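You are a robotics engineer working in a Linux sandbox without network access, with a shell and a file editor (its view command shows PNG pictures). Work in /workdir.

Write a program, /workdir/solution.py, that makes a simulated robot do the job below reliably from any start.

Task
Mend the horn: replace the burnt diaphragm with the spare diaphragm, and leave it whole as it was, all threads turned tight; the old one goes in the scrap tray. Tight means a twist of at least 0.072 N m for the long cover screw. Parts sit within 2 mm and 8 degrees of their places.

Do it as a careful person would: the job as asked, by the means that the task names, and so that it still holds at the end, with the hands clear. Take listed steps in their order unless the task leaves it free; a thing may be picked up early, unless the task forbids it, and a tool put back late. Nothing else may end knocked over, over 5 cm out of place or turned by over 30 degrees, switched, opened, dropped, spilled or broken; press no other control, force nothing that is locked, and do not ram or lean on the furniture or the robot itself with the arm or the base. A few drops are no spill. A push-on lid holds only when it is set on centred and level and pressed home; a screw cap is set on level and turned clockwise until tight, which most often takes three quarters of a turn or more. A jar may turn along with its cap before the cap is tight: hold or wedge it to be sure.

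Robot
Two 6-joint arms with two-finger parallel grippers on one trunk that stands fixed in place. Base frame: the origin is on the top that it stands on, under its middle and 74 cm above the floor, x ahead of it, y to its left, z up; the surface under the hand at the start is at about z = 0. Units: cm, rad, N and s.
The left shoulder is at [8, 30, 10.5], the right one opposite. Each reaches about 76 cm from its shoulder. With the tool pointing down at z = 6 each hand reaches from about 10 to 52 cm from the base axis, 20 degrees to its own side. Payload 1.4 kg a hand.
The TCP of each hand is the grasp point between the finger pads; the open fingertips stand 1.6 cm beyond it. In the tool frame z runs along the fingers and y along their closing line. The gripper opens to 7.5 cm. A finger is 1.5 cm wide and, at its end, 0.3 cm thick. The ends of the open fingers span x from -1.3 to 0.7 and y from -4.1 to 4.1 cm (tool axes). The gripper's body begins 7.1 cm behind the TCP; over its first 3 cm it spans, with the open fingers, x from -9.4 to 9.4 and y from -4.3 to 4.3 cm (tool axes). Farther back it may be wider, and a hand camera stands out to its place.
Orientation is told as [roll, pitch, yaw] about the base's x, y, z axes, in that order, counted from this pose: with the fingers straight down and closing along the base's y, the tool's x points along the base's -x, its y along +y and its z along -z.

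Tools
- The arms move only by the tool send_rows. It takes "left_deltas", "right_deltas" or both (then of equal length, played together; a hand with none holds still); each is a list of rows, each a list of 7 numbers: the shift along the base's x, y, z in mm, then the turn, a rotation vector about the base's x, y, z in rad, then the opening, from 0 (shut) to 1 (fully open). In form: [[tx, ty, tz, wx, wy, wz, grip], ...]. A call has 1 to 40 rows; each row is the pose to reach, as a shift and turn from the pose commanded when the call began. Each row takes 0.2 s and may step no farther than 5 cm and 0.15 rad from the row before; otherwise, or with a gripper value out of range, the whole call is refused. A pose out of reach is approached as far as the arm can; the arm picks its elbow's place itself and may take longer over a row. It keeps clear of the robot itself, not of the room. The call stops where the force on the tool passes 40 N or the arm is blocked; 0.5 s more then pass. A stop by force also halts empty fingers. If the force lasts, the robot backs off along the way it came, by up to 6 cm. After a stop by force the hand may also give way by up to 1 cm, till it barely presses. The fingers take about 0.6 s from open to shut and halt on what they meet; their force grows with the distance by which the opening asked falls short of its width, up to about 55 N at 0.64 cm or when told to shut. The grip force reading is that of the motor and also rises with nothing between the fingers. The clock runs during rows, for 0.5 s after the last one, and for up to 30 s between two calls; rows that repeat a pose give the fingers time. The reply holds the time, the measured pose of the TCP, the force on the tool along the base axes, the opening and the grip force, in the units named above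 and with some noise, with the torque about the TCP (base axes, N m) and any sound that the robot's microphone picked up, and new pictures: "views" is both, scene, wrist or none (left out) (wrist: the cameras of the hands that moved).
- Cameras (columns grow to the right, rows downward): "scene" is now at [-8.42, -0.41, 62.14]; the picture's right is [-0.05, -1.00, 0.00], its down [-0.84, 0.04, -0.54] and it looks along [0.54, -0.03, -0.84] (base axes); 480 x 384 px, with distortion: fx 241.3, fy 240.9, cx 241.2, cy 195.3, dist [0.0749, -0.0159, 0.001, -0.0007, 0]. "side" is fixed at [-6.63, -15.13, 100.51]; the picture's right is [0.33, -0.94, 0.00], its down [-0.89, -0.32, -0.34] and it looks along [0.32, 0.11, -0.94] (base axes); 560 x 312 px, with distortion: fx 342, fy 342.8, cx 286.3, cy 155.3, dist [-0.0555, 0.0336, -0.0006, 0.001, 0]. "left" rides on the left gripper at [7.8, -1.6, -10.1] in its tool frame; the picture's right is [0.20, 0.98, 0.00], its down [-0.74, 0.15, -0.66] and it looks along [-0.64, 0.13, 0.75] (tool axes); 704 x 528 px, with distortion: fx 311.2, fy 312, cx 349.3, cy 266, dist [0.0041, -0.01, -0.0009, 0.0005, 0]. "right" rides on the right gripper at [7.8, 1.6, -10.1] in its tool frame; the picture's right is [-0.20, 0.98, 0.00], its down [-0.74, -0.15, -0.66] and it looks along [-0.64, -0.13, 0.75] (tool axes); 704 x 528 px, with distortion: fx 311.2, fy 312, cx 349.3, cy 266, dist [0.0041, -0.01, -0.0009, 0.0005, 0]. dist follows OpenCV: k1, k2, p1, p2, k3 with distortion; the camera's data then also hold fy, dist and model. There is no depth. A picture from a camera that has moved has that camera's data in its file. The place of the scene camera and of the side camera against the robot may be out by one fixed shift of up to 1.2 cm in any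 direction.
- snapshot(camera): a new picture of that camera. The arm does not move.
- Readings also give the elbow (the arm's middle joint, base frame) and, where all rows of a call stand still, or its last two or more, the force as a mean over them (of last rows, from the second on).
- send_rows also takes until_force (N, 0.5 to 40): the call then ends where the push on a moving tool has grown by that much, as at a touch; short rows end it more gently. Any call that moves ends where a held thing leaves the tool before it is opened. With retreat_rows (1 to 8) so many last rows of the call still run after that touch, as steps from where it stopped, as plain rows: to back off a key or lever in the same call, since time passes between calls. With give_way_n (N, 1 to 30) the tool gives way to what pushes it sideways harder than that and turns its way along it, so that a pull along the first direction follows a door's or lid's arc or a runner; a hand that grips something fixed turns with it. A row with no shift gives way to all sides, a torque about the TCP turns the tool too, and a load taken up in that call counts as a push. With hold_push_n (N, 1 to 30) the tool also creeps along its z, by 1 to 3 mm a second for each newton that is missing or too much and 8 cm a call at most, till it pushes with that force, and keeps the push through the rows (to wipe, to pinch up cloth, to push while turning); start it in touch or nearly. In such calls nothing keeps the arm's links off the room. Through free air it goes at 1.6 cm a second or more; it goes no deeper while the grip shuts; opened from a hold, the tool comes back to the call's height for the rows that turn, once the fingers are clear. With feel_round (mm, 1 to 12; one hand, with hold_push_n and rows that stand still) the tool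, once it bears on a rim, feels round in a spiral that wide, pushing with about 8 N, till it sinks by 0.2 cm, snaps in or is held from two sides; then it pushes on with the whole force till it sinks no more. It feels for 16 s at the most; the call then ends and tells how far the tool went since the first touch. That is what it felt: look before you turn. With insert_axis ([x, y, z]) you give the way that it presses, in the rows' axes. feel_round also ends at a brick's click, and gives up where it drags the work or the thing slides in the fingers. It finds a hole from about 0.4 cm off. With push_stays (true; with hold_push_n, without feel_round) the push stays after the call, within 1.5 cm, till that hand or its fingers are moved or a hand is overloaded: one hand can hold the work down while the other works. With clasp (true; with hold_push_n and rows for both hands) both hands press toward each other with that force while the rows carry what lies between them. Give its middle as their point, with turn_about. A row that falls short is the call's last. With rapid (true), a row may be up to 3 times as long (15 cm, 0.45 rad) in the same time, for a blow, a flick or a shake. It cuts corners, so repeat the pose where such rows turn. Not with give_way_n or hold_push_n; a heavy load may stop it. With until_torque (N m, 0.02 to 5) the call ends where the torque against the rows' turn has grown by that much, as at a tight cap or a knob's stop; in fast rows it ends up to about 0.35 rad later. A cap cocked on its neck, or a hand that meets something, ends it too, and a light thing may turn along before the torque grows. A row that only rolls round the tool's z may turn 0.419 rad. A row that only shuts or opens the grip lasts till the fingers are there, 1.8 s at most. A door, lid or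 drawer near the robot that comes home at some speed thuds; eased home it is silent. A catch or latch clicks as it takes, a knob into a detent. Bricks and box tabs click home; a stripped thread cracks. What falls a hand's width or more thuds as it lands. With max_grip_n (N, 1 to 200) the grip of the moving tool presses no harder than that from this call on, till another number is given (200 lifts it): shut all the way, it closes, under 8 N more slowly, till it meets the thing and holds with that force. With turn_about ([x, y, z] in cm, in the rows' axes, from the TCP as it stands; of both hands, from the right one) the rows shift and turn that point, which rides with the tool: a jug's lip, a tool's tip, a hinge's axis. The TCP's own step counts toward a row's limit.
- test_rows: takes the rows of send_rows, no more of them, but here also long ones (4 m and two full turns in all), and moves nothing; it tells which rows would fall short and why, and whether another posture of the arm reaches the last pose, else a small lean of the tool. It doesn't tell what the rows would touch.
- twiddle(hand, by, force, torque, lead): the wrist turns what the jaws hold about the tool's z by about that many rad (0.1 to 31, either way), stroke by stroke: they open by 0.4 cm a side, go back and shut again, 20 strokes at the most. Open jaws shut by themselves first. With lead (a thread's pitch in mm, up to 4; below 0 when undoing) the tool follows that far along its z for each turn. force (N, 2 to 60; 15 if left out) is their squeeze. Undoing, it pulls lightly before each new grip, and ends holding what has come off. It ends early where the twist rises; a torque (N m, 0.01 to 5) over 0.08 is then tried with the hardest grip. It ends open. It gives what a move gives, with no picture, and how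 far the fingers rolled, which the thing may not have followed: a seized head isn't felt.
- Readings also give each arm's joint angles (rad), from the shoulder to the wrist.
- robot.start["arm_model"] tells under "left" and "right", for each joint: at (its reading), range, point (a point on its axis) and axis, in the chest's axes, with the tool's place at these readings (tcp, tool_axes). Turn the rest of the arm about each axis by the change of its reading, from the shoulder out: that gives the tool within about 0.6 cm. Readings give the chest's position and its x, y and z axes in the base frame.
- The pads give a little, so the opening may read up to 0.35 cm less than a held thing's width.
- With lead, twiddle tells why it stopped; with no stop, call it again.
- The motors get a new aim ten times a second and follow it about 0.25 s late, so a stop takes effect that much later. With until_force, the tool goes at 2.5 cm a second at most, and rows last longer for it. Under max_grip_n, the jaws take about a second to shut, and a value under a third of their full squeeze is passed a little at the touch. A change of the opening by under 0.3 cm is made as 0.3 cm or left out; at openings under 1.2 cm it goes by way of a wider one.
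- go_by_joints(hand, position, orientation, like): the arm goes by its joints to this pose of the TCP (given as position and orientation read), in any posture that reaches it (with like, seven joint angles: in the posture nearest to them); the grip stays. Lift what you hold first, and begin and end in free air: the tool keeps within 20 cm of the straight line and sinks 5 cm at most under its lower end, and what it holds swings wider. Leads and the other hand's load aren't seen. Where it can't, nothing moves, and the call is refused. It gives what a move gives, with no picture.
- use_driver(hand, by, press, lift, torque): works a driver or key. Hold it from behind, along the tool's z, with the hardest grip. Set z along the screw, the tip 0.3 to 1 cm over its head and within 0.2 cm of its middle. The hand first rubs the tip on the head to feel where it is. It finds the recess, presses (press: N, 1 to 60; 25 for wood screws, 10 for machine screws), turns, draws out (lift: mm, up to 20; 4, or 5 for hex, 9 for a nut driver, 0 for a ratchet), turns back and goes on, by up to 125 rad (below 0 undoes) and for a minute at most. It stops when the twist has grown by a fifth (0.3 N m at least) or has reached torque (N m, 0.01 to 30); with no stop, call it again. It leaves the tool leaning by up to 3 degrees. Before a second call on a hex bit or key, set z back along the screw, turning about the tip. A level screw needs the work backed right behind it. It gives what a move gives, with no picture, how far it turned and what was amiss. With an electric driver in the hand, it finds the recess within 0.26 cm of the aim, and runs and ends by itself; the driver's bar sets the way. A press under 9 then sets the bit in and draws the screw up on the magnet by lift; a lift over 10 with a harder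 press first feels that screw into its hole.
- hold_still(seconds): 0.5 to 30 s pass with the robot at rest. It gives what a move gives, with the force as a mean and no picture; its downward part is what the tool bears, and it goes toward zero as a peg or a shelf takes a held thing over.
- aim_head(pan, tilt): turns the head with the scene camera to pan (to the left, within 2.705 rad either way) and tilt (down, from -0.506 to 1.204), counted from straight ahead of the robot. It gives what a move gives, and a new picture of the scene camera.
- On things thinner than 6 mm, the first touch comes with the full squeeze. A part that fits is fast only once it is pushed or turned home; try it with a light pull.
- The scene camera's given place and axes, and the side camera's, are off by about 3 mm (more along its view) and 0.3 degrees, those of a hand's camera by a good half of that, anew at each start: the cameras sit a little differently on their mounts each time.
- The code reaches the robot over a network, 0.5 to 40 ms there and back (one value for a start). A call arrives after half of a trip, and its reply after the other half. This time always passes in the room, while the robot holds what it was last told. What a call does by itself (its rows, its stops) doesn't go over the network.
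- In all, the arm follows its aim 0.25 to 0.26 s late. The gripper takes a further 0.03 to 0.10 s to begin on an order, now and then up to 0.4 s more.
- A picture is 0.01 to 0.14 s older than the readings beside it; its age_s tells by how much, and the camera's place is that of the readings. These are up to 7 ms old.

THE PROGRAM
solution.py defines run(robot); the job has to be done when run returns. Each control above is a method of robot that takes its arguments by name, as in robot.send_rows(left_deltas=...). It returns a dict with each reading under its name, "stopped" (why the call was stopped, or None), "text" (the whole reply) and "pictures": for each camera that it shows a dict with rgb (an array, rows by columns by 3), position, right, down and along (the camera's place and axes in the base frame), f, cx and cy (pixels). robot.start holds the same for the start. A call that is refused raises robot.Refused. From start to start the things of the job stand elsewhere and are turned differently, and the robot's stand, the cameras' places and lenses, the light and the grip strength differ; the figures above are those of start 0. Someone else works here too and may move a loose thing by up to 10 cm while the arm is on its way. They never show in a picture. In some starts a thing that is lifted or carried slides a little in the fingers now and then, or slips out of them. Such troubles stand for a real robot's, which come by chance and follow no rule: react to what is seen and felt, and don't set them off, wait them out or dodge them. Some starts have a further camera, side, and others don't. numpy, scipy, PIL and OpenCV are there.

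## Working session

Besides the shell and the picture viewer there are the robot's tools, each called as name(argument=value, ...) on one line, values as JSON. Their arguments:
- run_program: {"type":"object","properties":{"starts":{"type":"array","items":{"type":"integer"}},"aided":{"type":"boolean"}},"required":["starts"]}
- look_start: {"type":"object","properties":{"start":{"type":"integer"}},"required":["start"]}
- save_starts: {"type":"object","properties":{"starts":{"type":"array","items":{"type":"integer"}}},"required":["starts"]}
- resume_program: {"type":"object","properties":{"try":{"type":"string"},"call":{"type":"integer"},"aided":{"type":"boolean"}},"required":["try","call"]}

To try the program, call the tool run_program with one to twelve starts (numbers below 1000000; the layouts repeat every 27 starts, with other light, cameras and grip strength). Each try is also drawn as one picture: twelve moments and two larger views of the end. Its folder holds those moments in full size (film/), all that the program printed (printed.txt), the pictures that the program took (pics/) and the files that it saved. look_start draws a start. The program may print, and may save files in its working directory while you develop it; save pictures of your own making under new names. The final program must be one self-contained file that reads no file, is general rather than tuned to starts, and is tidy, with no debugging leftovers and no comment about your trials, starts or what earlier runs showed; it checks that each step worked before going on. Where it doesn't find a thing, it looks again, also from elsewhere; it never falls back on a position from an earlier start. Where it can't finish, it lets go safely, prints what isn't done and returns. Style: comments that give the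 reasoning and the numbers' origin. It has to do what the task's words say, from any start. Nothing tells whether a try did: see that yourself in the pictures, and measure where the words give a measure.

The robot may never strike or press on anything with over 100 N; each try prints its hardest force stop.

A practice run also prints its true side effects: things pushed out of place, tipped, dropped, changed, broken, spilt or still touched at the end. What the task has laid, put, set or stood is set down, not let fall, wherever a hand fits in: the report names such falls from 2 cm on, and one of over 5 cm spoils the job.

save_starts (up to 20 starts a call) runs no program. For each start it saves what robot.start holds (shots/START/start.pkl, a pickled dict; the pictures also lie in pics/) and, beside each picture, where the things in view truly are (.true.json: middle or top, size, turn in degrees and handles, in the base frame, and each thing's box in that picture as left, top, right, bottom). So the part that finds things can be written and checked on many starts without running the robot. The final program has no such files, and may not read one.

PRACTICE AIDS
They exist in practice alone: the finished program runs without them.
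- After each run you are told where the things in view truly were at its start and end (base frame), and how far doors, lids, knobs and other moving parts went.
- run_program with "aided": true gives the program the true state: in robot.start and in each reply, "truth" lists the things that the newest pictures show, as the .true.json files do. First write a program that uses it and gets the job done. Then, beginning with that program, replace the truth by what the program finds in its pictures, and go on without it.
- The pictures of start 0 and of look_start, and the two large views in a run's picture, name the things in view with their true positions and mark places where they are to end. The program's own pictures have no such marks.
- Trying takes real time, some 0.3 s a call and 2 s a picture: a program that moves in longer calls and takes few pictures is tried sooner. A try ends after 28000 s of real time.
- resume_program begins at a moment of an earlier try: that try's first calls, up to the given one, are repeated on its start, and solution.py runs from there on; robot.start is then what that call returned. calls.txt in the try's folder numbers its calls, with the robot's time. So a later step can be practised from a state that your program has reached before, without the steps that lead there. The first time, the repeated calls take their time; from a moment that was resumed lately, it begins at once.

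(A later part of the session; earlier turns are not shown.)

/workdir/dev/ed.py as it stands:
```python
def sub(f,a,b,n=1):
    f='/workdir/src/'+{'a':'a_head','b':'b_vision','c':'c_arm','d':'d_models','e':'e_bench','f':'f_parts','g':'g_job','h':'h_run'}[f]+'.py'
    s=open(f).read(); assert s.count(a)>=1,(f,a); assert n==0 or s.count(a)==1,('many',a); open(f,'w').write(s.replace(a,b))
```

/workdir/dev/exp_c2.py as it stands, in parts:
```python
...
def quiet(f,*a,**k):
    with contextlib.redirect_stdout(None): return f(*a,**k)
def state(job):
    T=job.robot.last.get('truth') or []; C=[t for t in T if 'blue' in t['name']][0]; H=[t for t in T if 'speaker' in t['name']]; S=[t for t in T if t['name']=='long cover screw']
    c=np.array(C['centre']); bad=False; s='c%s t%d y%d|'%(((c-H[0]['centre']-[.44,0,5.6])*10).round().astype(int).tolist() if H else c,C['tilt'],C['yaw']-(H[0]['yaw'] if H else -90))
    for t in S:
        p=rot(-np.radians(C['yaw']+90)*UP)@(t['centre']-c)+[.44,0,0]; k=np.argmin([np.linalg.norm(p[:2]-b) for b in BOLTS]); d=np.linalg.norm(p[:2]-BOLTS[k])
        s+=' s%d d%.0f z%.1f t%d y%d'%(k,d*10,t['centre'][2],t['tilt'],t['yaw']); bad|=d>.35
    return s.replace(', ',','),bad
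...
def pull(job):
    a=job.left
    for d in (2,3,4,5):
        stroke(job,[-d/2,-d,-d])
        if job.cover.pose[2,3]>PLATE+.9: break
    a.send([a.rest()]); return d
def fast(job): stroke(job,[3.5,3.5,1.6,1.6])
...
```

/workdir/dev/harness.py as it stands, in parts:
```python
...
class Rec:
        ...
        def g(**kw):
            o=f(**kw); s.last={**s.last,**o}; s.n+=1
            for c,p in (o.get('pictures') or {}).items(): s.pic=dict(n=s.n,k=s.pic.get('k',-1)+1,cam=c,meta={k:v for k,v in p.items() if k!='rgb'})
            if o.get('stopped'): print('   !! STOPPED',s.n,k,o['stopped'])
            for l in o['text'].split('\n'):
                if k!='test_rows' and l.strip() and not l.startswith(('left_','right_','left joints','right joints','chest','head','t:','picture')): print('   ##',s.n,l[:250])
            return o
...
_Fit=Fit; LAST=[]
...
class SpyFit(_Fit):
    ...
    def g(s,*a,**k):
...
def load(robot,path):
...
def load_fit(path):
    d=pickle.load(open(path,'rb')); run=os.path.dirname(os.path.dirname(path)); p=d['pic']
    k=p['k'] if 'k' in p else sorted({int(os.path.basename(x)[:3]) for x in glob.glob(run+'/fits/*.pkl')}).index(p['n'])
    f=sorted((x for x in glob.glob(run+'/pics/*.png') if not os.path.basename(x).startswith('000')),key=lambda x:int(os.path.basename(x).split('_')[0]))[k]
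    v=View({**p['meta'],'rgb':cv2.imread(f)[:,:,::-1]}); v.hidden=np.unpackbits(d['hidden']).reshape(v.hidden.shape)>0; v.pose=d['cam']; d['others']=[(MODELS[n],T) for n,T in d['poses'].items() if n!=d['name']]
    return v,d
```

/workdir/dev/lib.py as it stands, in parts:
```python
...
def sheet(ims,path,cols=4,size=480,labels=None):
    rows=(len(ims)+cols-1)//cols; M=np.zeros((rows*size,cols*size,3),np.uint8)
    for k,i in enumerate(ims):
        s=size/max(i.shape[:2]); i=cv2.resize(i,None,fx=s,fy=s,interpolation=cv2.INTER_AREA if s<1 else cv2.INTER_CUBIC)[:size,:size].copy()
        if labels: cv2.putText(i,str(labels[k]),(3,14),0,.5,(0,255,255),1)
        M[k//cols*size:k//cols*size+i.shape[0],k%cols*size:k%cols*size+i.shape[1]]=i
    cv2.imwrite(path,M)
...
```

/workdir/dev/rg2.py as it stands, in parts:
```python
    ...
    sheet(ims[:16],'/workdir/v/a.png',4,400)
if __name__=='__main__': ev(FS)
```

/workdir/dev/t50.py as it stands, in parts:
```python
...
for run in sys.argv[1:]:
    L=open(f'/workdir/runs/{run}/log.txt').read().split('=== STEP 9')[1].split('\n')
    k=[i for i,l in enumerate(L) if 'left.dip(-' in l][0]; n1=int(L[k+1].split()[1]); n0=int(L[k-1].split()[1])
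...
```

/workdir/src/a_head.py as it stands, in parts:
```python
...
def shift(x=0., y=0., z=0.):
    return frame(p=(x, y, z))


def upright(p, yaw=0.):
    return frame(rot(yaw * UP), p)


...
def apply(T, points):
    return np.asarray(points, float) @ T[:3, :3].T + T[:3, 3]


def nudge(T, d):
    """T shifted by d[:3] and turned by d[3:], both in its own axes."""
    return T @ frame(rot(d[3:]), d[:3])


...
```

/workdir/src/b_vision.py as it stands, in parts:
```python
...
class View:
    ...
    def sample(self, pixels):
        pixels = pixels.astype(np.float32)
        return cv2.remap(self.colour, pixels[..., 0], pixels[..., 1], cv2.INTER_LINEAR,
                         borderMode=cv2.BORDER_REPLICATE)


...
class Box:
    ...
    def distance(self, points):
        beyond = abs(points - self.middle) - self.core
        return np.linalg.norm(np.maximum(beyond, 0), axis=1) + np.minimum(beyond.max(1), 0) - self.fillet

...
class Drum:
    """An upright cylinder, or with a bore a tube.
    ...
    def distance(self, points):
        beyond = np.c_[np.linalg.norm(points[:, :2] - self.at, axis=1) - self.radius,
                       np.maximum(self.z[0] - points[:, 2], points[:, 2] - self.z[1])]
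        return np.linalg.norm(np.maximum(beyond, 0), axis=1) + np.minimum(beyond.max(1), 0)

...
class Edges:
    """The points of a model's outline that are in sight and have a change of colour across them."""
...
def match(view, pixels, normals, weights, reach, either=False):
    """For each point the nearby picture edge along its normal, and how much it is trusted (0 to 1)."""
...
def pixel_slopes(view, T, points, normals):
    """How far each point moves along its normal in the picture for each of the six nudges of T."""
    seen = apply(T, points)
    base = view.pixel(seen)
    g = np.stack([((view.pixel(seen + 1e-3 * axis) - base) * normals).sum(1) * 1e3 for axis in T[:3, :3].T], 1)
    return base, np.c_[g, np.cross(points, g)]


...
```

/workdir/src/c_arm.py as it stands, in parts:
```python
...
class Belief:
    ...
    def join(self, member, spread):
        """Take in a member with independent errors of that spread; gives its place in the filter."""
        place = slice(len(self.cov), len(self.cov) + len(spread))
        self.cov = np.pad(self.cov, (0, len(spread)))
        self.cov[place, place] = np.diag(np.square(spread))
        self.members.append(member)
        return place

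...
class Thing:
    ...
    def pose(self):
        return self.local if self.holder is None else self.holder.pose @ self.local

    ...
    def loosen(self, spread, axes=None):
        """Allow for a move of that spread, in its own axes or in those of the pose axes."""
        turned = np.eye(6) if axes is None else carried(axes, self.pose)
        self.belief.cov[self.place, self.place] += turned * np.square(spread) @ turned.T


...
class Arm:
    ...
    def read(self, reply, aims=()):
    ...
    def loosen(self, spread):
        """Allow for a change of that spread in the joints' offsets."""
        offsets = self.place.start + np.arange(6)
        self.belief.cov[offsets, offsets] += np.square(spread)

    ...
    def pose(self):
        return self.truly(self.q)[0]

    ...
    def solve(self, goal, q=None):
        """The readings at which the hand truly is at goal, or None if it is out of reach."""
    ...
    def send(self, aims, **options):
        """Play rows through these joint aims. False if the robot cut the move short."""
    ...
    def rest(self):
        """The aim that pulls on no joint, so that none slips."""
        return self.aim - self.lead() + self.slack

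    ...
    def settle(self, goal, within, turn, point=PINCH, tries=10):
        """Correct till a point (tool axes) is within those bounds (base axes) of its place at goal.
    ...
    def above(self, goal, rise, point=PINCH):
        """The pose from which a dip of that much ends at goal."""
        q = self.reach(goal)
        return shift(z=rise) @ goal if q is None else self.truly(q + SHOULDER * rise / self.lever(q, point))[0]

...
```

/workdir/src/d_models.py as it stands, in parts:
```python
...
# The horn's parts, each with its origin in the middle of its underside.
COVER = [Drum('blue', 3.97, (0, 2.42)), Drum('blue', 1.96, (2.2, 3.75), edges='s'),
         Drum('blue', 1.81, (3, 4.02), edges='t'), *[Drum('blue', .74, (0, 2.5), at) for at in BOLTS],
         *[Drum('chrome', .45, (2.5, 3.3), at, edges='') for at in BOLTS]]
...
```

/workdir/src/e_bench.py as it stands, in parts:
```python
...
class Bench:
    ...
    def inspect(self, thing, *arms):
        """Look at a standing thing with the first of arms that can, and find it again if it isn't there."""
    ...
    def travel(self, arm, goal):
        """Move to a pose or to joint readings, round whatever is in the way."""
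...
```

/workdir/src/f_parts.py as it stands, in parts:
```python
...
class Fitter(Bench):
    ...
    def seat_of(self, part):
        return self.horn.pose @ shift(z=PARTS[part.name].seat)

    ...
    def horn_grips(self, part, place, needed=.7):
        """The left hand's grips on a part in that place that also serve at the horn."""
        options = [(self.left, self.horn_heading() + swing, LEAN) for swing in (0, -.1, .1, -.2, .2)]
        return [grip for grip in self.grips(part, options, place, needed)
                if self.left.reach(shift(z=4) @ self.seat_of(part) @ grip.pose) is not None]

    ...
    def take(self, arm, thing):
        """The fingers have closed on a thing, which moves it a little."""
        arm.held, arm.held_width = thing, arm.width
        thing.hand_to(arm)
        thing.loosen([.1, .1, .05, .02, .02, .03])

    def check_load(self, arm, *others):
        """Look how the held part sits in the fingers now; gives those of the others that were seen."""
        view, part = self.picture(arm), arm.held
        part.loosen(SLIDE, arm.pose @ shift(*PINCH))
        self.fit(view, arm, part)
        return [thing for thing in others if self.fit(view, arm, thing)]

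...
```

resume_program(try="046_start15", call=318, aided=true)

```text
start 15: the program ran to its end; ended at 806 s after 240 calls; force stops 0; side effects: hn cover is still touched; hn drivers power is still touched; picture: runs/049_start15/film.png
truly, at the start (base frame, cm): spare diaphragm middle [37.9, -20.8, 0.8], turned -3.0 degrees; blue driver cover middle [33.2, -5.0, 9.8], turned -90.0 degrees; scrap top [33.8, 23.0, 0.4], turned -90.0 degrees; cross screwdriver middle [39.9, -33.5, 10.1], turned 7.0 degrees; scrap tray middle [33.8, 23.0, 1.5], turned -90.0 degrees; way bar (green end pushed in: it drives in; red: o middle [31.6, -34.3, 10.9], slid to -0.5 (shut -0.5, open 0.5); tool block middle [35.8, -34.2, 3.5], turned 7.0 degrees; electric cross screwdriver middle [31.9, -34.9, 15.9], turned 12.0 degrees; electric cross screwdriver shaft middle [31.6, -34.7, 5.5], turned to 0.1 degrees (shut 0.0, open 360.0); pink packing pad middle [23.3, -23.0, 0.4], turned -90.0 degrees; speaker horn middle [32.8, -5.0, 4.2], turned -90.0 degrees; leaflet middle [58.5, -14.3, 13.3], turned -87.0 degrees; spirit bottle middle [18.3, -33.0, 4.1], turned -91.0 degrees; screw block middle [21.8, 11.0, 1.3], turned -90.0 degrees
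truly, at the end (base frame, cm): spare diaphragm middle [32.8, -4.9, 8.6], turned -90.0 degrees; blue driver cover middle [33.0, -4.7, 12.5], turned -94.0 degrees; long cover screw middle [30.7, -1.2, 11.1], turned -159.0 degrees; long cover screw middle [30.3, -8.1, 11.9], turned -41.0 degrees; burnt diaphragm middle [34.4, 22.7, 1.2], turned -52.0 degrees; scrap top [34.0, 23.0, 0.4], turned -90.0 degrees; electric cross screwdriver middle [25.3, -32.3, 29.3], turned -7.0 degrees; way bar (green end pushed in: it drives in; red: o middle [25.5, -31.7, 24.2], slid to -0.5 (shut -0.5, open 0.5); electric cross screwdriver shaft middle [25.6, -32.2, 18.9], turned to 14730.7 degrees (shut 0.0, open 360.0); speaker horn middle [32.8, -5.0, 4.2], turned -90.0 degrees; cross screwdriver middle [39.9, -33.5, 10.1], turned 7.0 degrees; screw block middle [21.8, 11.0, 1.3], turned -90.0 degrees; pink packing pad middle [23.3, -23.0, 0.4], turned -90.0 degrees; spirit bottle middle [18.3, -33.0, 4.1], turned -91.0 degrees; tool block middle [35.8, -34.2, 3.5], turned 7.0 degrees; leaflet middle [58.5, -14.3, 13.3], turned -87.0 degrees
truly, parts that move: way bar (green end pushed in: it drives in; red: o slides from -5 (shut) to 5 (open) mm: -5 at the start, -5 to -5 on the way, -5 at the end; electric cross screwdriver shaft turns from 0 (shut) to 360 (open) degrees: 0.1 at the start, 0.1 to 14730.7 on the way, 14730.7 at the end
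.1]
   0.76 lug [-0.8  6.1  2.7] s1 [2. 6.] z9.5 t5 y-150 inhand [-0.1 -0.  -0.1]
   0.82 lug [-0.8  6.1  0.8] s1 [2. 6.] z9.5 t6 y-150 inhand [-0.1 -0.  -0.1]
   up c[-2,3,23] t7 y9| s1 d1 z10.8 t7 y-150 s2 d1 z11.6 t7 y-15
turn 0.1 lug [-0.2  3.8  7.5] s1 [3. 4.] z9.7 t6 y-153 inhand [0. 0. 0.]
   0.22 lug [0.1 3.7 5.2] s1 [3. 4.] z9.6 t5 y-153 inhand [-0.1 -0.1 -0. ]
   0.34 lug [0.1 3.6 4. ] s1 [3. 4.] z9.5 t5 y-153 inhand [-0.1 -0.1 -0.1]
   0.88 lug [-0.2  4.8  0.1] s1 [1. 5.] z9.5 t1 y-153 inhand [-0.5  0.2  0.2]
   up c[-3,5,23] t7 y6| s1 d3 z10.8 t7 y-153 s2 d1 z11.6 t7 y-32
turn -0.1 lug [-0.7 -4.6  8.5] s1 [ 0. -4.] z9.9 t5 y-165 inhand [0. 0. 0.]
   0.10 lug [-0.6 -4.6  7.1] s1 [-0. -5.] z9.8 t5 y-165 inhand [-0.  0. -0.]
   0.34 lug [-0.4 -4.6  5.7] s1 [ 0. -4.] z9.6 t5 y-165 inhand [0. 0. 0.]
   0.76 lug [-0.8 -4.7  3.3] s1 [ 1. -5.] z9.5 t9 y-165 inhand [-0.  0. -0.]
   0.94 lug [-1.2 -4.6  0.2] s1 [ 1. -5.] z9.5 t10 y-165 inhand [-0.4 -0.6  0.4]
   up c[0,2,24] t8 y-6| s1 d1 z10.8 t8 y-164 s2 d2 z11.6 t8 y-43
turn 0 lug [-0.7  0.2  8.3] s1 [2. 1.] z9.8 t6 y-160 inhand [0. 0. 0.]
   0.10 lug [-0.7  0.2  7.4] s1 [2. 1.] z9.8 t6 y-160 inhand [ 0. -0.  0.]
   0.58 lug [0.1 0.4 1.5] s1 [3. 1.] z9.4 t5 y-179 inhand [-0.  0. -0.]
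   up c[-3,4,25] t7 y-1| s1 d2 z10.9 t7 y-179 s2 d1 z11.7 t7 y-38
turn 0 lug [ 0.1 -0.2  8.9] s1 [3. 1.] z9.9 t6 y-179 inhand [0. 0. 0.]
   0.10 lug [0.7 0.  6.7] s1 [3. 1.] z9.7 t5 y-179 inhand [0. 0. 0.]
   0.40 lug [ 0.3 -0.1  5.8] s1 [2. 1.] z9.6 t5 y-179 inhand [0.1 0.1 0.1]
   0.52 lug [ 0.  -0.2  5.3] s1 [2. 1.] z9.6 t5 y-179 inhand [0.1 0.1 0.1]
   0.82 lug [-0.  -0.1  3.2] s1 [2. 1.] z9.4 t2 y-150 inhand [0.1 0.2 0.1]
   1.18 lug [ 0.7 -0.1  0.2] s1 [2. 1.] z9.4 t1 y-158 inhand [0.3 0.3 0. ]
   up c[-2,3,27] t8 y-1| s1 d2 z11.1 t8 y-151 s2 d2 z11.9 t8 y-38
turn 0.05 lug [-0.9  1.8  8.3] s1 [2. 2.] z9.9 t6 y-148 inhand [0. 0. 0.]
   0.34 lug [-1.   1.6  6.6] s1 [2. 2.] z9.7 t6 y-148 inhand [0.1 0.1 0. ]
   0.58 lug [-0.   1.6  3.3] s1 [2. 2.] z9.5 t10 y-154 inhand [ 0.   0.1 -0. ]
   0.64 lug [0.  1.7 1.9] s1 [3. 1.] z9.5 t10 y-153 inhand [-0.  0. -0.]
   up c[-2,4,27] t8 y2| s1 d1 z11.1 t8 y-153 s2 d1 z11.9 t8 y-34
turn -0.05 lug [-0.6 -2.2  7.6] s1 [ 2. -3.] z9.8 t6 y-159 inhand [0. 0. 0.]
   0.40 lug [ 0.6 -2.1  3.5] s1 [ 3. -2.] z9.5 t6 y-159 inhand [-0.   0.  -0.1]
   0.76 lug [ 0.3 -1.9  0.6] s1 [ 3. -2.] z9.5 t6 y-159 inhand [-0.   0.  -0.1]
   up c[-2,3,27] t8 y-4| s1 d2 z11.1 t8 y-159 s2 d0 z11.9 t8 y-41
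```

```bash
cd /workdir/dev && cat >> exp_c2.py <<'E'
def level(job,off,rise):
    a,part=job.left,job.cover
    hover=lambda r: job.seat_of(part)@shift(z=r)@off@inv(part.local)
    job.check_load(a,job.horn); a.go(hover(1.3),pace=.8); job.check_load(a,job.horn)
    for _ in range(3):
        a.settle(hover(rise),(.06,.06,.1),.012,part.local[:3,3]); job.see(a,job.horn,part)
        if np.linalg.norm((apply(a.pose,part.local[:3,3])-apply(hover(rise),part.local[:3,3]))[:2])<.09: break
def run2(robot,run,offs,rise=.8):
    job=load(robot,f'/workdir/runs/{run}/s9.pkl'); a=job.left; part=job.cover
    quiet(job.inspect,job.cover,a); quiet(job.pick,job.cover,job.horn_grips(job.cover,job.cover.pose)[0])
    quiet(job.travel,a,a.above(job.seat_of(job.cover)@inv(job.cover.local),5,job.cover.local[:3,3])); loc=part.local
    for k,o in enumerate(offs):
        quiet(level,job,upright([o[0],o[1],0],o[2]),rise); s0,b0=state(job); g=(gap(job.seat_of(part),part.pose)*[10,10,10,57,57,57])[[0,1,2,5]].round(1)
        if b0: print('bad after pull',s0); return
        part.put(shift(z=PLATE),np.repeat([.15,.03],3),job.horn); quiet(a.let_go,5.4); quiet(job.see,a,job.horn,part); s1,b1=state(job)
        print(k,g,'=>',(gap(job.seat_of(part),part.pose)*[10,10,10,57,57,57])[[0,1,2,5]].round(1),s1,'BAD'*bool(b1))
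        if b1: return
        quiet(a.go,part.pose@inv(loc)); quiet(a.settle,part.pose@inv(loc),(.15,.15,.1),.025); quiet(a.grip,0,max_grip_n=20); job.take(a,part); a.forces['weight']=(part.local[:3,3],.9*UP); print('   pull',quiet(pull,job))
E
cat > ../solution.py <<'E'
import sys; sys.path.insert(0,'/workdir/dev')
import exp_c2 as e
def run(robot): e.run2(robot,'046_start15',[(0,0,0)]*4+[(.1,0,0),(-.1,0,0),(0,.1,0),(0,-.1,0),(0,0,.025),(0,0,-.025),(.18,0,0),(-.18,0,0),(0,.18,0),(0,-.18,0),(0,0,.045),(0,0,-.045)])
E
```

```text
(no output)
```

resume_program(try="046_start15", call=318, aided=true)

```text
start 15: the program ran to its end; ended at 656 s after 71 calls; force stops 0; side effects: hn cover is still touched; hn drivers power is still touched; picture: runs/050_start15/film.png
truly, at the start (base frame, cm): spare diaphragm middle [37.9, -20.8, 0.8], turned -3.0 degrees; blue driver cover middle [33.2, -5.0, 9.8], turned -90.0 degrees; scrap top [33.8, 23.0, 0.4], turned -90.0 degrees; cross screwdriver middle [39.9, -33.5, 10.1], turned 7.0 degrees; scrap tray middle [33.8, 23.0, 1.5], turned -90.0 degrees; way bar (green end pushed in: it drives in; red: o middle [31.6, -34.3, 10.9], slid to -0.5 (shut -0.5, open 0.5); tool block middle [35.8, -34.2, 3.5], turned 7.0 degrees; electric cross screwdriver middle [31.9, -34.9, 15.9], turned 12.0 degrees; electric cross screwdriver shaft middle [31.6, -34.7, 5.5], turned to 0.1 degrees (shut 0.0, open 360.0); pink packing pad middle [23.3, -23.0, 0.4], turned -90.0 degrees; speaker horn middle [32.8, -5.0, 4.2], turned -90.0 degrees; leaflet middle [58.5, -14.3, 13.3], turned -87.0 degrees; spirit bottle middle [18.3, -33.0, 4.1], turned -91.0 degrees; screw block middle [21.8, 11.0, 1.3], turned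 -90.0 degrees
truly, at the end (base frame, cm): spare diaphragm middle [31.0, -2.7, 8.6], turned -86.0 degrees; clamping ring middle [31.0, -2.8, 9.5], turned -77.0 degrees; blue driver cover middle [33.7, -6.4, 9.1], turned -74.0 degrees; long cover screw middle [30.5, -4.7, 11.4], turned -131.0 degrees; burnt diaphragm middle [34.4, 22.7, 1.2], turned -52.0 degrees; scrap top [34.0, 23.0, 0.4], turned -90.0 degrees; electric cross screwdriver middle [25.3, -32.2, 29.3], turned -7.0 degrees; way bar (green end pushed in: it drives in; red: o middle [25.5, -31.7, 24.2], slid to -0.5 (shut -0.5, open 0.5); speaker horn middle [30.9, -2.7, 4.2], turned -87.0 degrees; electric cross screwdriver shaft middle [25.6, -32.1, 18.9], turned to 14730.7 degrees (shut 0.0, open 360.0); cross screwdriver middle [39.9, -33.5, 10.1], turned 7.0 degrees; screw block middle [21.8, 11.0, 1.3], turned -90.0 degrees; pink packing pad middle [23.3, -23.0, 0.4], turned -90.0 degrees; leaflet middle [58.5, -14.3, 13.3], turned -87.0 degrees; spirit bottle middle [18.3, -33.0, 4.1], turned -91.0 degrees; tool block middle [35.8, -34.2, 3.5], turned 7.0 degrees
truly, parts that move: way bar (green end pushed in: it drives in; red: o slides from -5 (shut) to 5 (open) mm: -5 at the start, -5 to -5 on the way, -5 at the end; electric cross screwdriver shaft turns from 0 (shut) to 360 (open) degrees: 0.1 at the start, 0.1 to 14730.7 on the way, 14730.7 at the end
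0 [0.2 0.  8.9 0. ] => [ 0.9 -0.8 -0.6 -0.3] c[1,-1,0] t0 y0| s0 d1 z9.4 t0 y122 s1 d1 z9.4 t0 y-157 s2 d1 z9.4 t0 y-29 
   pull 4
1 [-0.   0.1  8.5  0.2] => [0. 0. 0. 0.] c[24,-37,-7] t49 y13| s1 d10 z11.4 t49 y-131 BAD
```

```bash
cd /workdir/dev && cat > lastp.py <<'E'
from lib import *
# lastp.py RUN first last x0 y0 x1 y1
run=glob.glob('/workdir/runs/%s*'%sys.argv[1])[0]; a,b=int(sys.argv[2]),int(sys.argv[3]) or None; x0,y0,x1,y1=map(int,sys.argv[4:8]) if len(sys.argv)>4 else (0,0,704,528)
F=sorted(glob.glob(run+'/pics/*.png'),key=lambda x:int(os.path.basename(x).split('_')[0]))[a:b]
sheet([cv2.imread(g)[y0:y1,x0:x1] for g in F],'/workdir/v/a.png',3,400,[os.path.basename(g) for g in F])
E
python lastp.py 050 -6 0 160 0 560 400
```

```text
(no output)
```

View /workdir/v/a.png

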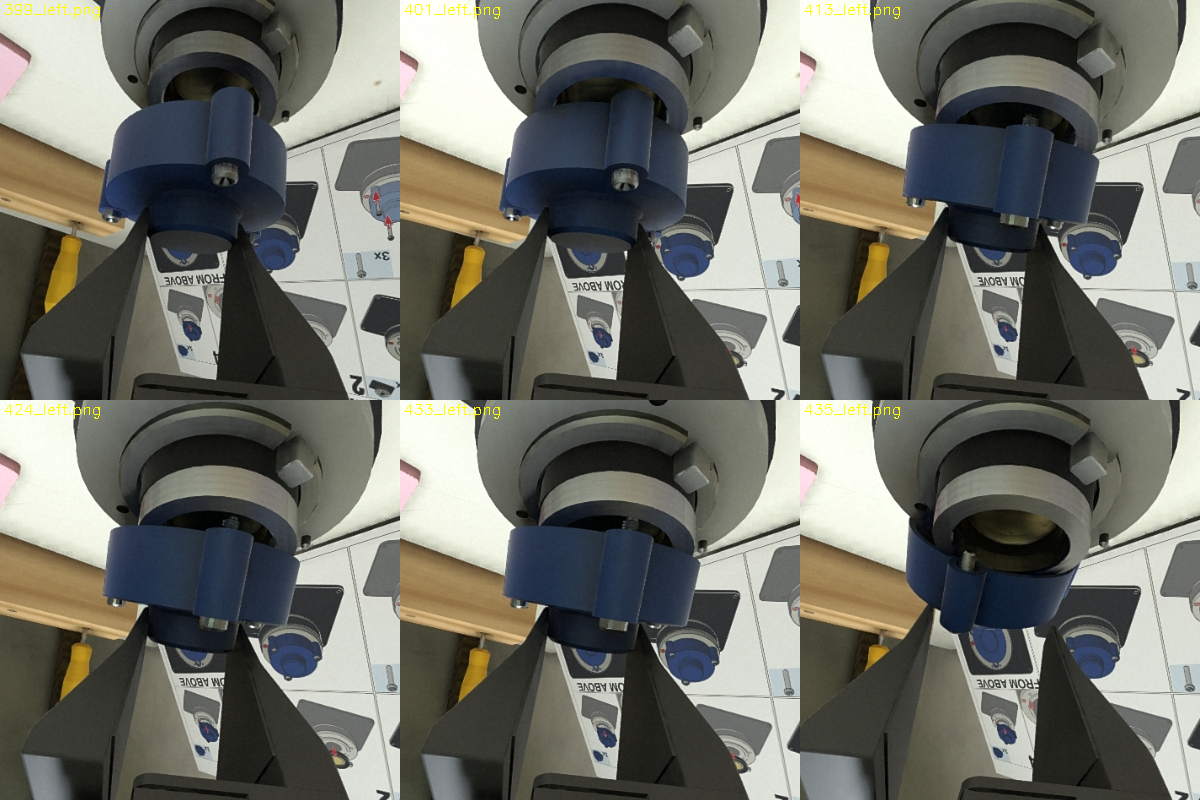

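```bash
cd /workdir/dev && python - <<'E'
s=open('exp_c2.py').read()
s=s.replace("    a.send([a.rest()]); return d","    a.send([a.rest()]); a.dip(PLATE+4-job.cover.pose[2,3]); job.horn.loosen([2,2,0,0,0,.08]); return d,len(job.check_load(a,job.horn))")
open('exp_c2.py','w').write(s)
E
```

```text
(no output)
```

resume_program(try="046_start15", call=318, aided=true)

```text
start 15: the program ran to its end; ended at 727 s after 135 calls; force stops 0; side effects: hn horn was pushed out of place; hn drivers power is still touched; picture: runs/051_start15/film.png
truly, at the start (base frame, cm): spare diaphragm middle [37.9, -20.8, 0.8], turned -3.0 degrees; blue driver cover middle [33.2, -5.0, 9.8], turned -90.0 degrees; scrap top [33.8, 23.0, 0.4], turned -90.0 degrees; cross screwdriver middle [39.9, -33.5, 10.1], turned 7.0 degrees; scrap tray middle [33.8, 23.0, 1.5], turned -90.0 degrees; way bar (green end pushed in: it drives in; red: o middle [31.6, -34.3, 10.9], slid to -0.5 (shut -0.5, open 0.5); tool block middle [35.8, -34.2, 3.5], turned 7.0 degrees; electric cross screwdriver middle [31.9, -34.9, 15.9], turned 12.0 degrees; electric cross screwdriver shaft middle [31.6, -34.7, 5.5], turned to 0.1 degrees (shut 0.0, open 360.0); pink packing pad middle [23.3, -23.0, 0.4], turned -90.0 degrees; speaker horn middle [32.8, -5.0, 4.2], turned -90.0 degrees; leaflet middle [58.5, -14.3, 13.3], turned -87.0 degrees; spirit bottle middle [18.3, -33.0, 4.1], turned -91.0 degrees; screw block middle [21.8, 11.0, 1.3], turned -90.0 degrees
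truly, at the end (base frame, cm): blue driver cover middle [29.2, 0.4, 10.0], turned -90.0 degrees; long cover screw middle [32.8, 0.5, 9.4], turned -175.0 degrees; long cover screw middle [26.6, 3.9, 9.5], turned 112.0 degrees; long cover screw middle [26.9, -3.8, 9.5], turned -65.0 degrees; burnt diaphragm middle [34.4, 22.7, 1.2], turned -52.0 degrees; scrap top [34.0, 23.0, 0.4], turned -90.0 degrees; electric cross screwdriver middle [25.3, -32.2, 29.3], turned -8.0 degrees; way bar (green end pushed in: it drives in; red: o middle [25.5, -31.7, 24.2], slid to -0.5 (shut -0.5, open 0.5); speaker horn middle [28.7, 0.1, 4.2], turned -85.0 degrees; electric cross screwdriver shaft middle [25.6, -32.1, 18.9], turned to 14730.7 degrees (shut 0.0, open 360.0); screw block middle [21.5, 12.4, 1.3], turned -86.0 degrees; cross screwdriver middle [39.9, -33.5, 10.1], turned 7.0 degrees; scrap tray middle [34.0, 23.0, 1.5], turned -90.0 degrees; pink packing pad middle [23.3, -23.0, 0.4], turned -90.0 degrees; spirit bottle middle [18.3, -33.0, 4.1], turned -91.0 degrees; tool block middle [35.8, -34.2, 3.5], turned 7.0 degrees
truly, parts that move: way bar (green end pushed in: it drives in; red: o slides from -5 (shut) to 5 (open) mm: -5 at the start, -5 to -5 on the way, -5 at the end; electric cross screwdriver shaft turns from 0 (shut) to 360 (open) degrees: 0.1 at the start, 0.1 to 14730.7 on the way, 14730.7 at the end
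0 [-0.2 -0.4  8.3 -0.2] => [ 1.1 -0.6 -0.6 -0.4] c[1,0,0] t0 y0| s0 d1 z9.4 t0 y151 s1 d1 z9.4 t0 y-163 s2 d1 z9.4 t0 y-62 
   pull (4, 1)
1 [ 0.2 -0.3  8.3  0.1] => [ 1.1 -0.4 -0.6 -0.5] c[1,1,0] t0 y0| s0 d1 z9.4 t0 y-179 s1 d1 z9.4 t0 y-143 s2 d1 z9.4 t0 y-66 
   pull (4, 1)
2 [-0.3  0.2  7.6  0.1] => [ 1.1 -1.  -0.8 -0.1] c[1,0,0] t0 y0| s0 d1 z9.4 t0 y-179 s1 d1 z9.4 t0 y-150 s2 d1 z9.4 t0 y-64 
   pull (4, 1)
3 [-0.2 -0.5  7.2  0.1] => [ 0.1 -0.6 -0.8  0.7] c[-1,1,0] t0 y0| s0 d2 z9.4 t0 y175 s1 d2 z9.4 t0 y-51 s2 d1 z9.4 t0 y-63 
   pull (4, 0)
4 [ 1.2 -0.5  7.7  0.2] => [0.1 1.1 2.  0.9] c[1,3,2] t3 y-5| s0 d1 z9.4 t0 y-175 s1 d1 z9.5 t0 y112 s2 d7 z9.5 t7 y-65 BAD
```

```bash
cd /workdir/dev && cat > t51.py <<'E'
from harness import *
import re
from harness import _Fit
def steps(run):
    return {int(m[1]):int(m[2]) for m in re.finditer(r'=== STEP (\d+) .* call (\d+)',open(f'/workdir/runs/{run}/log.txt').read())}
def rel(v,d,loose=(.3,.03)):
    H=d['fit']; C=H@shift(z=PLATE); D=np.diag(np.repeat(loose,3)**2)
    Dh=np.diag(np.array([.3,.3,.3,.003,.003,.03])**2)
    h=_Fit(v,HORN,H,Dh,[(COVER,C)],start=H); c=_Fit(v,COVER,C,D,[(HORN,H)],start=C)
    return gap(H@shift(z=PLATE),c.pose)*[10,10,10,57,57,57],gap(H,h.pose)*[10,10,10,57,57,57],h,c
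if __name__=='__main__':
  for run in sorted(glob.glob('/workdir/runs/046*')):
    run=os.path.basename(run); S=steps(run)
    if 5 not in S: continue
    F=[f for f in sorted(glob.glob(f'/workdir/runs/{run}/fits/*_horn.pkl')) if S[4]<int(os.path.basename(f)[:3])<S[5]][:3]
    for f in F:
        v,d=load_fit(f); g,gh,h,c=rel(v,d); T={t['name']:t for t in d['truth']}
        print(run[4:],os.path.basename(f)[:3],'dist %.1f'%np.linalg.norm(c.pose[:3,3]),'cover',g.round(1),'horn alone',gh.round(1)[[0,1,2,5]],'true',((np.array(T['blue driver cover']['centre'])-T['speaker horn']['centre'])*10).round()[:2],h.count,c.count)
E
python t51.py
```

```text
start13 237 dist 17.6 cover [ 0.7 -0.6 -0.3  0.2  0.3 -0.4] horn alone [-0.  -0.   0.3  0. ] true [4. 0.] 43 148
start13 239 dist 15.7 cover [ 0.8 -0.7 -0.6  0.2  0.  -0.4] horn alone [-0.1  0.   0.1 -0.2] true [4. 0.] 57 147
start13 241 dist 14.9 cover [ 0.1 -0.2 -0.1  0.3  0.3 -0.1] horn alone [-0.1  0.1  0.1 -0.1] true [4. 0.] 106 129
start15 170 dist 18.5 cover [ 0.7 -0.6 -0.6  0.3  0.3 -0.2] horn alone [-0.   0.   0.3 -0.1] true [4. 0.] 37 159
start15 172 dist 16.8 cover [ 0.4 -0.5 -0.7  0.3  0.2 -0.2] horn alone [-0.1  0.   0.1 -0.2] true [4. 0.] 82 153
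start15 174 dist 15.8 cover [ 0.7 -0.8 -0.7  0.1  0.  -0.2] horn alone [-0.1  0.1  0.1  0. ] true [4. 0.] 135 130
start18 206 dist 17.9 cover [ 0.5 -0.4  1.2  0.2  0.3 -0. ] horn alone [0.  0.1 1.2 0. ] true [4. 0.] 33 138
start18 208 dist 16.1 cover [ 0.2 -0.2 -0.4  0.5  0.2  0.2] horn alone [-0.1  0.   0.1 -0.1] true [4. 0.] 67 146
start18 210 dist 15.2 cover [ 0.1 -0.1 -0.2  0.4  0.3  0.1] horn alone [-0.1  0.1  0.1  0.1] true [4. 0.] 134 136
start23 239 dist 17.9 cover [ 0.7 -0.6 -0.8  0.3  0.3 -0. ] horn alone [-0.  -0.   0.  -0.1] true [4. 0.] 42 147
start23 241 dist 16.3 cover [ 0.5 -0.5 -0.7  0.3  0.2 -0. ] horn alone [-0.1 -0.   0.  -0.2] true [4. 0.] 78 147
start23 243 dist 15.2 cover [ 0.5 -0.4 -0.4  0.3  0.1  0.1] horn alone [-0.1  0.1  0.1  0.1] true [4. 0.] 129 127
start32 166 dist 18.0 cover [ 0.4 -0.5 -0.7  0.2  0.3 -0.1] horn alone [-0.   0.   0.1 -0. ] true [4. 0.] 47 154
start32 168 dist 16.4 cover [ 0.5 -0.5 -0.7  0.3  0.2 -0.1] horn alone [-0.1  0.   0.1 -0.1] true [4. 0.] 81 151
start32 170 dist 15.4 cover [ 0.4 -0.4 -0.6  0.3  0.2  0. ] horn alone [-0.1  0.1  0.1  0.1] true [4. 0.] 114 133
```

```bash
cd /workdir/dev && cat > t52.py <<'E'
from t51 import *
from harness import _Fit
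SOL=[('h%d'%k,s,0) for k,s in enumerate(HORN)]+[('c%d'%min(k,3),s,PLATE) for k,s in enumerate(COVER[:6])]
def dims(p,owner):
    out={}
    for name,s,dz in SOL:
        if name[0]!=owner: continue
        z=p[2]-dz
        if isinstance(s,Drum):
            r=p[:2]-s.at; n=np.linalg.norm(r)
            if abs(n-s.radius)<1e-3 and s.z[0]-1e-3<z<s.z[1]+1e-3:
                if name in('h9','h10','h11'): name='h9'
                out[name+'r']=np.r_[r/n,0]
                for e,zz in zip('bt',s.z):
                    if abs(z-zz)<1e-3: out[name+e]=UP
                if np.linalg.norm(s.at)>0: out[name+'at']=np.r_[s.at/np.linalg.norm(s.at),0]
                return out
        elif abs(s.distance(p[None])[0])<1e-3:
            return {'bx':np.array([np.sign(p[0]),0,0]),'by':np.array([0,np.sign(p[1]),0]),**({'bz':UP} if p[2]>.2 else {})}
    return out
def one(v,d):
    H=d['fit']; oth=[o for o in d['others'] if o[0] is not COVER]
    for it in range(3):
        C=H@shift(z=PLATE); R=[]
        for ow,sol,T,o,dz in (('h',HORN,H,[(COVER,C)],0),('c',COVER,C,[(HORN,H)],PLATE)):
            E=Edges(v,sol,T,oth+o); aims,tr=match(v,E.pixels,E.normals,E.weights,2.5,E.shiny)
            a,b=[v.sample((aims+s*2*E.normals)[None])[0,:,0] for s in (1,-1)]
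            R.append((E.points+[0,0,dz],E.normals,aims,tr,(a-b)/(a+b+20),np.array([ow]*len(tr))))
        P,N,A,tr,con,ow=(np.concatenate(x) for x in zip(*R))
        px,J=pixel_slopes(v,H,P,N); m=((A-px)*N).sum(1); w=tr/(1+(m/.9)**2)**2
        if it<2: H=nudge(H,np.linalg.solve(J.T@(J*w[:,None])+np.eye(6),J.T@(w*m)))
    return P,J,m,w,con,ow
if __name__=='__main__':
    D=[]
    for run in sorted(glob.glob('/workdir/runs/046*')):
        run=os.path.basename(run); S=steps(run); F=sorted(glob.glob(f'/workdir/runs/{run}/fits/*_horn.pkl')); num=lambda f:int(os.path.basename(f)[:3])
        for f in [f for f in F if num(f)<S.get(4,999)][::3]+[f for f in F if num(f)>S.get(4,999)][:3]*2: D.append((run,*one(*load_fit(f))))
    rows=[[dims(p,o) for p,o in zip(x[1],x[6])] for x in D]; names=sorted({k for r in rows for q in r for k in q})+sorted({x[0] for x in D})
    AA=0;Ab=0
    for (run,P,J,m,w,con,ow),r in zip(D,rows):
        K=np.array([[J[i,:3]@q[n] if n in q else con[i]*(n==run) for n in names] for i,q in enumerate(r)]); sw=np.sqrt(w)[:,None]
        Q=np.linalg.qr(J*sw)[0]; K=K*sw; K-=Q@(Q.T@K); AA=AA+K.T@K; Ab=Ab+K.T@(m*sw[:,0])
    pr=np.array([1e5 if n in('h5t','c3at','h9at') else 30 if n[0]!='0' else .1 for n in names]); x=np.linalg.solve(AA+np.diag(pr),Ab); sd=np.sqrt(np.diag(np.linalg.inv(AA+np.diag(pr))))
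    print(' | '.join('%s %.3f (%.3f)'%t for t in zip(names,x,sd)))
E
python t52.py
```

```text
bx 0.029 (0.008) | by 0.040 (0.010) | bz 0.049 (0.013) | c0b 0.015 (0.028) | c0r -0.000 (0.004) | c0t 0.022 (0.011) | c1r 0.005 (0.004) | c2r -0.002 (0.003) | c2t 0.025 (0.013) | c3at -0.001 (0.003) | c3b 0.012 (0.180) | c3r -0.004 (0.002) | c3t 0.020 (0.012) | h3b 0.025 (0.010) | h3r 0.025 (0.008) | h4b 0.021 (0.008) | h4r 0.023 (0.006) | h4t 0.012 (0.019) | h5b 0.026 (0.009) | h5r 0.009 (0.006) | h5t 0.001 (0.003) | 046_start11 -0.201 (0.091) | 046_start13 -0.611 (0.057) | 046_start15 -0.395 (0.062) | 046_start18 -0.692 (0.076) | 046_start23 -0.492 (0.057) | 046_start32 -0.304 (0.063)
```

```bash
cd /workdir/dev && cat > t53.py <<'E'
from t52 import *
D=[];V=[]
for run in sorted(glob.glob('/workdir/runs/046*'))[1:]:
    run=os.path.basename(run); S=steps(run); F=sorted(glob.glob(f'/workdir/runs/{run}/fits/*_horn.pkl')); num=lambda f:int(os.path.basename(f)[:3])
    for f in [f for f in F if num(f)>S.get(4,999)][1:3]: V.append(load_fit(f))
def show():
    G=np.array([rel(*x)[0] for x in V]); print(G.mean(0).round(2),G.std(0).round(2))
show()
for it in range(2):
    D=[one(*x) for x in V]
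    rows=[[dims(p,o) for p,o in zip(x[0],x[5])] for x in D]; names=sorted({k for r in rows for q in r for k in q if k[0]=='c' and k not in('c3at','c3b','c0b')})
    AA=0;Ab=0
    for (P,J,m,w,con,ow),r in zip(D,rows):
        K=np.array([[J[i,:3]@q[n] if n in q else 0 for n in names] for i,q in enumerate(r)]); sw=np.sqrt(w)[:,None]
        Q=np.linalg.qr(J*sw)[0]; K=K*sw; K-=Q@(Q.T@K); AA=AA+K.T@K; Ab=Ab+K.T@(m*sw[:,0])
    x=np.linalg.solve(AA+300*np.eye(len(names)),Ab); print(dict(zip(names,x.round(3).tolist())))
    for name,s,dz in SOL:
        g=dict(zip(names,x))
        if name[0]=='c': s.radius+=g.get(name+'r',0); s.z=(s.z[0],s.z[1]+g.get(name+'t',0))
    show()
print([(round(s.radius,3),np.round(s.z,3)) for s in COVER[:4]])
E
python t53.py
```

```text
[ 0.42 -0.42 -0.51  0.3   0.18 -0.07] [0.23 0.22 0.2  0.1  0.09 0.18]
{'c0r': -0.011, 'c0t': -0.003, 'c1r': -0.009, 'c2r': -0.011, 'c2t': -0.013, 'c3r': -0.009, 'c3t': -0.005}
[ 0.1  -0.11 -0.22  0.3   0.18  0.  ] [0.23 0.23 0.19 0.11 0.09 0.21]
{'c0r': -0.005, 'c0t': -0.004, 'c1r': -0.008, 'c2r': -0.005, 'c2t': -0.006, 'c3r': -0.004, 'c3t': -0.002}
[-0.01  0.   -0.1   0.29  0.17  0.05] [0.23 0.23 0.19 0.11 0.09 0.22]
[(np.float64(3.954), array([0.  , 2.41])), (np.float64(1.943), array([2.2 , 3.75])), (np.float64(1.794), array([3., 4.])), (np.float64(0.726), array([0.  , 2.49]))]
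```

```bash
cd /workdir/dev && python - <<'E'
from ed import sub
sub('d','''COVER = [Drum('blue', 3.97, (0, 2.42)), Drum('blue', 1.96, (2.2, 3.75), edges='s'),
         Drum('blue', 1.81, (3, 4.02), edges='t'), *[Drum('blue', .74, (0, 2.5), at) for at in BOLTS],''','''COVER = [Drum('blue', 3.955, (0, 2.41)), Drum('blue', 1.945, (2.2, 3.75), edges='s'),
         Drum('blue', 1.795, (3, 4), edges='t'), *[Drum('blue', .725, (0, 2.49), at) for at in BOLTS],''')
s=open('exp_c2.py').read()
s=s.replace("job.horn.loosen([2,2,0,0,0,.08]); return d,len(job.check_load(a,job.horn))","job.horn.local=shift(-1,1.3)@job.horn.local; job.horn.loosen([2,2,0,0,0,.08]); job.inspect(job.horn,a); job.travel(a,a.above(job.seat_of(job.cover)@inv(job.cover.local),4,job.cover.local[:3,3])); return d,len(job.check_load(a,job.horn))")
open('exp_c2.py','w').write(s)
E
cat > ../solution.py <<'E'
import sys; sys.path.insert(0,'/workdir/dev')
import exp_c2 as e
def run(robot): e.run2(robot,'046_start15',[(-.12,0,0),(0,.12,0),(.12,0,0),(0,-.12,0),(0,0,.03),(0,0,-.03),(-.2,0,0),(0,.2,0),(.2,0,0),(0,-.2,0)])
E
```

```text
(no output)
```

resume_program(try="046_start15", call=318, aided=true)

```text
start 15: the program crashed; ended at 761 s after 125 calls; force stops 0; side effects: hn horn was pushed out of place; hn scrap was pushed out of place; hn drivers power is still touched; picture: runs/052_start15/film.png
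truly, at the start (base frame, cm): spare diaphragm middle [37.9, -20.8, 0.8], turned -3.0 degrees; blue driver cover middle [33.2, -5.0, 9.8], turned -90.0 degrees; scrap top [33.8, 23.0, 0.4], turned -90.0 degrees; cross screwdriver middle [39.9, -33.5, 10.1], turned 7.0 degrees; scrap tray middle [33.8, 23.0, 1.5], turned -90.0 degrees; way bar (green end pushed in: it drives in; red: o middle [31.6, -34.3, 10.9], slid to -0.5 (shut -0.5, open 0.5); tool block middle [35.8, -34.2, 3.5], turned 7.0 degrees; electric cross screwdriver middle [31.9, -34.9, 15.9], turned 12.0 degrees; electric cross screwdriver shaft middle [31.6, -34.7, 5.5], turned to 0.1 degrees (shut 0.0, open 360.0); pink packing pad middle [23.3, -23.0, 0.4], turned -90.0 degrees; speaker horn middle [32.8, -5.0, 4.2], turned -90.0 degrees; leaflet middle [58.5, -14.3, 13.3], turned -87.0 degrees; spirit bottle middle [18.3, -33.0, 4.1], turned -91.0 degrees; screw block middle [21.8, 11.0, 1.3], turned -90.0 degrees
truly, at the end (base frame, cm): blue driver cover middle [23.4, 25.3, 9.8], turned -71.0 degrees; long cover screw middle [26.9, 26.5, 9.4], turned -140.0 degrees; long cover screw middle [20.0, 27.8, 9.4], turned -27.0 degrees; long cover screw middle [22.3, 21.1, 9.4], turned -27.0 degrees; burnt diaphragm middle [35.4, 37.0, 1.2], turned -83.0 degrees; scrap top [35.5, 37.8, 0.4], turned -122.0 degrees; electric cross screwdriver middle [25.3, -32.2, 29.3], turned -8.0 degrees; way bar (green end pushed in: it drives in; red: o middle [25.5, -31.7, 24.2], slid to -0.5 (shut -0.5, open 0.5); electric cross screwdriver shaft middle [25.6, -32.1, 18.9], turned to 14730.7 degrees (shut 0.0, open 360.0); speaker horn middle [23.1, 25.2, 4.2], turned -71.0 degrees; cross screwdriver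 middle [39.9, -33.5, 10.1], turned 7.0 degrees; screw block middle [17.0, 12.0, 1.3], turned -91.0 degrees; scrap tray middle [35.5, 37.8, 1.5], turned -122.0 degrees; spirit bottle middle [18.3, -33.0, 4.1], turned -91.0 degrees; tool block middle [35.8, -34.2, 3.5], turned 7.0 degrees; pink packing pad middle [23.3, -23.0, 0.4], turned -90.0 degrees
truly, parts that move: way bar (green end pushed in: it drives in; red: o slides from -5 (shut) to 5 (open) mm: -5 at the start, -5 to -5 on the way, -5 at the end; electric cross screwdriver shaft turns from 0 (shut) to 360 (open) degrees: 0.1 at the start, 0.1 to 14730.7 on the way, 14730.7 at the end
"<frozen runpy>", line 88, in _run_code
  File "solution.py", line 3, in run
    def run(robot): e.run2(robot,'046_start15',[(-.12,0,0),(0,.12,0),(.12,0,0),(0,-.12,0),(0,0,.03),(0,0,-.03),(-.2,0,0),(0,.2,0),(.2,0,0),(0,-.2,0)])
                    ~~~~~~^^^^^^^^^^^^^^^^^^^^^^^^^^^^^^^^^^^^^^^^^^^^^^^^^^^^^^^^^^^^^^^^^^^^^^^^^^^^^^^^^^^^^^^^^^^^^^^^^^^^^^^^^^^^^^^^^^^^^^^^^^^^
  File "/workdir/dev/exp_c2.py", line 84, in run2
    quiet(a.go,part.pose@inv(loc)); quiet(a.settle,part.pose@inv(loc),(.15,.15,.1),.025); quiet(a.grip,0,max_grip_n=20); job.take(a,part); a.forces['weight']=(part.local[:3,3],.9*UP); print('   pull',quiet(pull,job))
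                                                                                                                                                                                                        ~~~~~^^^^^^^^^^
  File "/workdir/dev/exp_c2.py", line 3, in quiet
    with contextlib.redirect_stdout(None): return f(*a,**k)
                                                  ~^^^^^^^^
  File "/workdir/dev/exp_c2.py", line 26, in pull
    a.send([a.rest()]); a.dip(PLATE+4-job.cover.pose[2,3]); job.horn.local=shift(-1,1.3)@job.horn.local; job.horn.loosen([2,2,0,0,0,.08]); job.inspect(job.horn,a); job.travel(a,a.above(job.seat_of(job.cover)@inv(job.cover.local),4,job.cover.local[:3,3])); return d,len(job.check_load(a,job.horn))
                                                                                                                                           ~~~~~~~~~~~^^^^^^^^^^^^
  File "/workdir/dev/harness.py", line 52, in g
    try: r=f(s,*a,**k)
           ~^^^^^^^^^^
  File "/workdir/src/e_bench.py", line 176, in inspect
    self.travel(arm, q)
    ~~~~~~~~~~~^^^^^^^^
  File "/workdir/src/e_bench.py", line 240, in travel
    if arm.glide(self.way(arm, stop)):
       ~~~~~~~~~^^^^^^^^^^^^^^^^^^^^^
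  File "/workdir/src/c_arm.py", line 349, in glide
    return self.follow(route)
           ~~~~~~~~~~~^^^^^^^
  File "/workdir/src/c_arm.py", line 333, in follow
    if not self.send(aims):
           ~~~~~~~~~^^^^^^
  File "/workdir/dev/harness.py", line 89, in send
    try: return _send(a,aims,**o)
                ~~~~~^^^^^^^^^^^^
  File "/workdir/src/c_arm.py", line 310, in send
    raise Dropped(f'the {self.held.name} slipped out of the {self.side} hand')
lib.Dropped: the cover slipped out of the left hand
```

```bash
cd /workdir && grep -v "File\|\^\|~" runs/052_start15/printed.txt | head -12 | cut -c1-200
```

```text
0 [-1.3  0.2  6.6 -0.2] => [ 0.  -0.  -0.3 -0.8] c[0,0,0] t0 y-1| s0 d1 z9.4 t0 y168 s1 d1 z9.4 t0 y-160 s2 d2 z9.4 t0 y-20 
   pull (4, 1)
1 [0.5 1.6 8.4 0.1] => [ 0.2 -0.3 -0.1 -0.3] c[1,-1,0] t0 y-1| s0 d1 z9.4 t0 y169 s1 d1 z9.4 t0 y-120 s2 d1 z9.4 t0 y-20 
   pull (4, 1)
2 [ 0.3  1.3  4.3 -0. ] => [-0.2  0.1 -0.8 -0.6] c[1,1,0] t0 y-1| s0 d1 z9.4 t0 y-168 s1 d1 z9.4 t0 y58 s2 d1 z9.4 t0 y-56 
Traceback (most recent call last):
```

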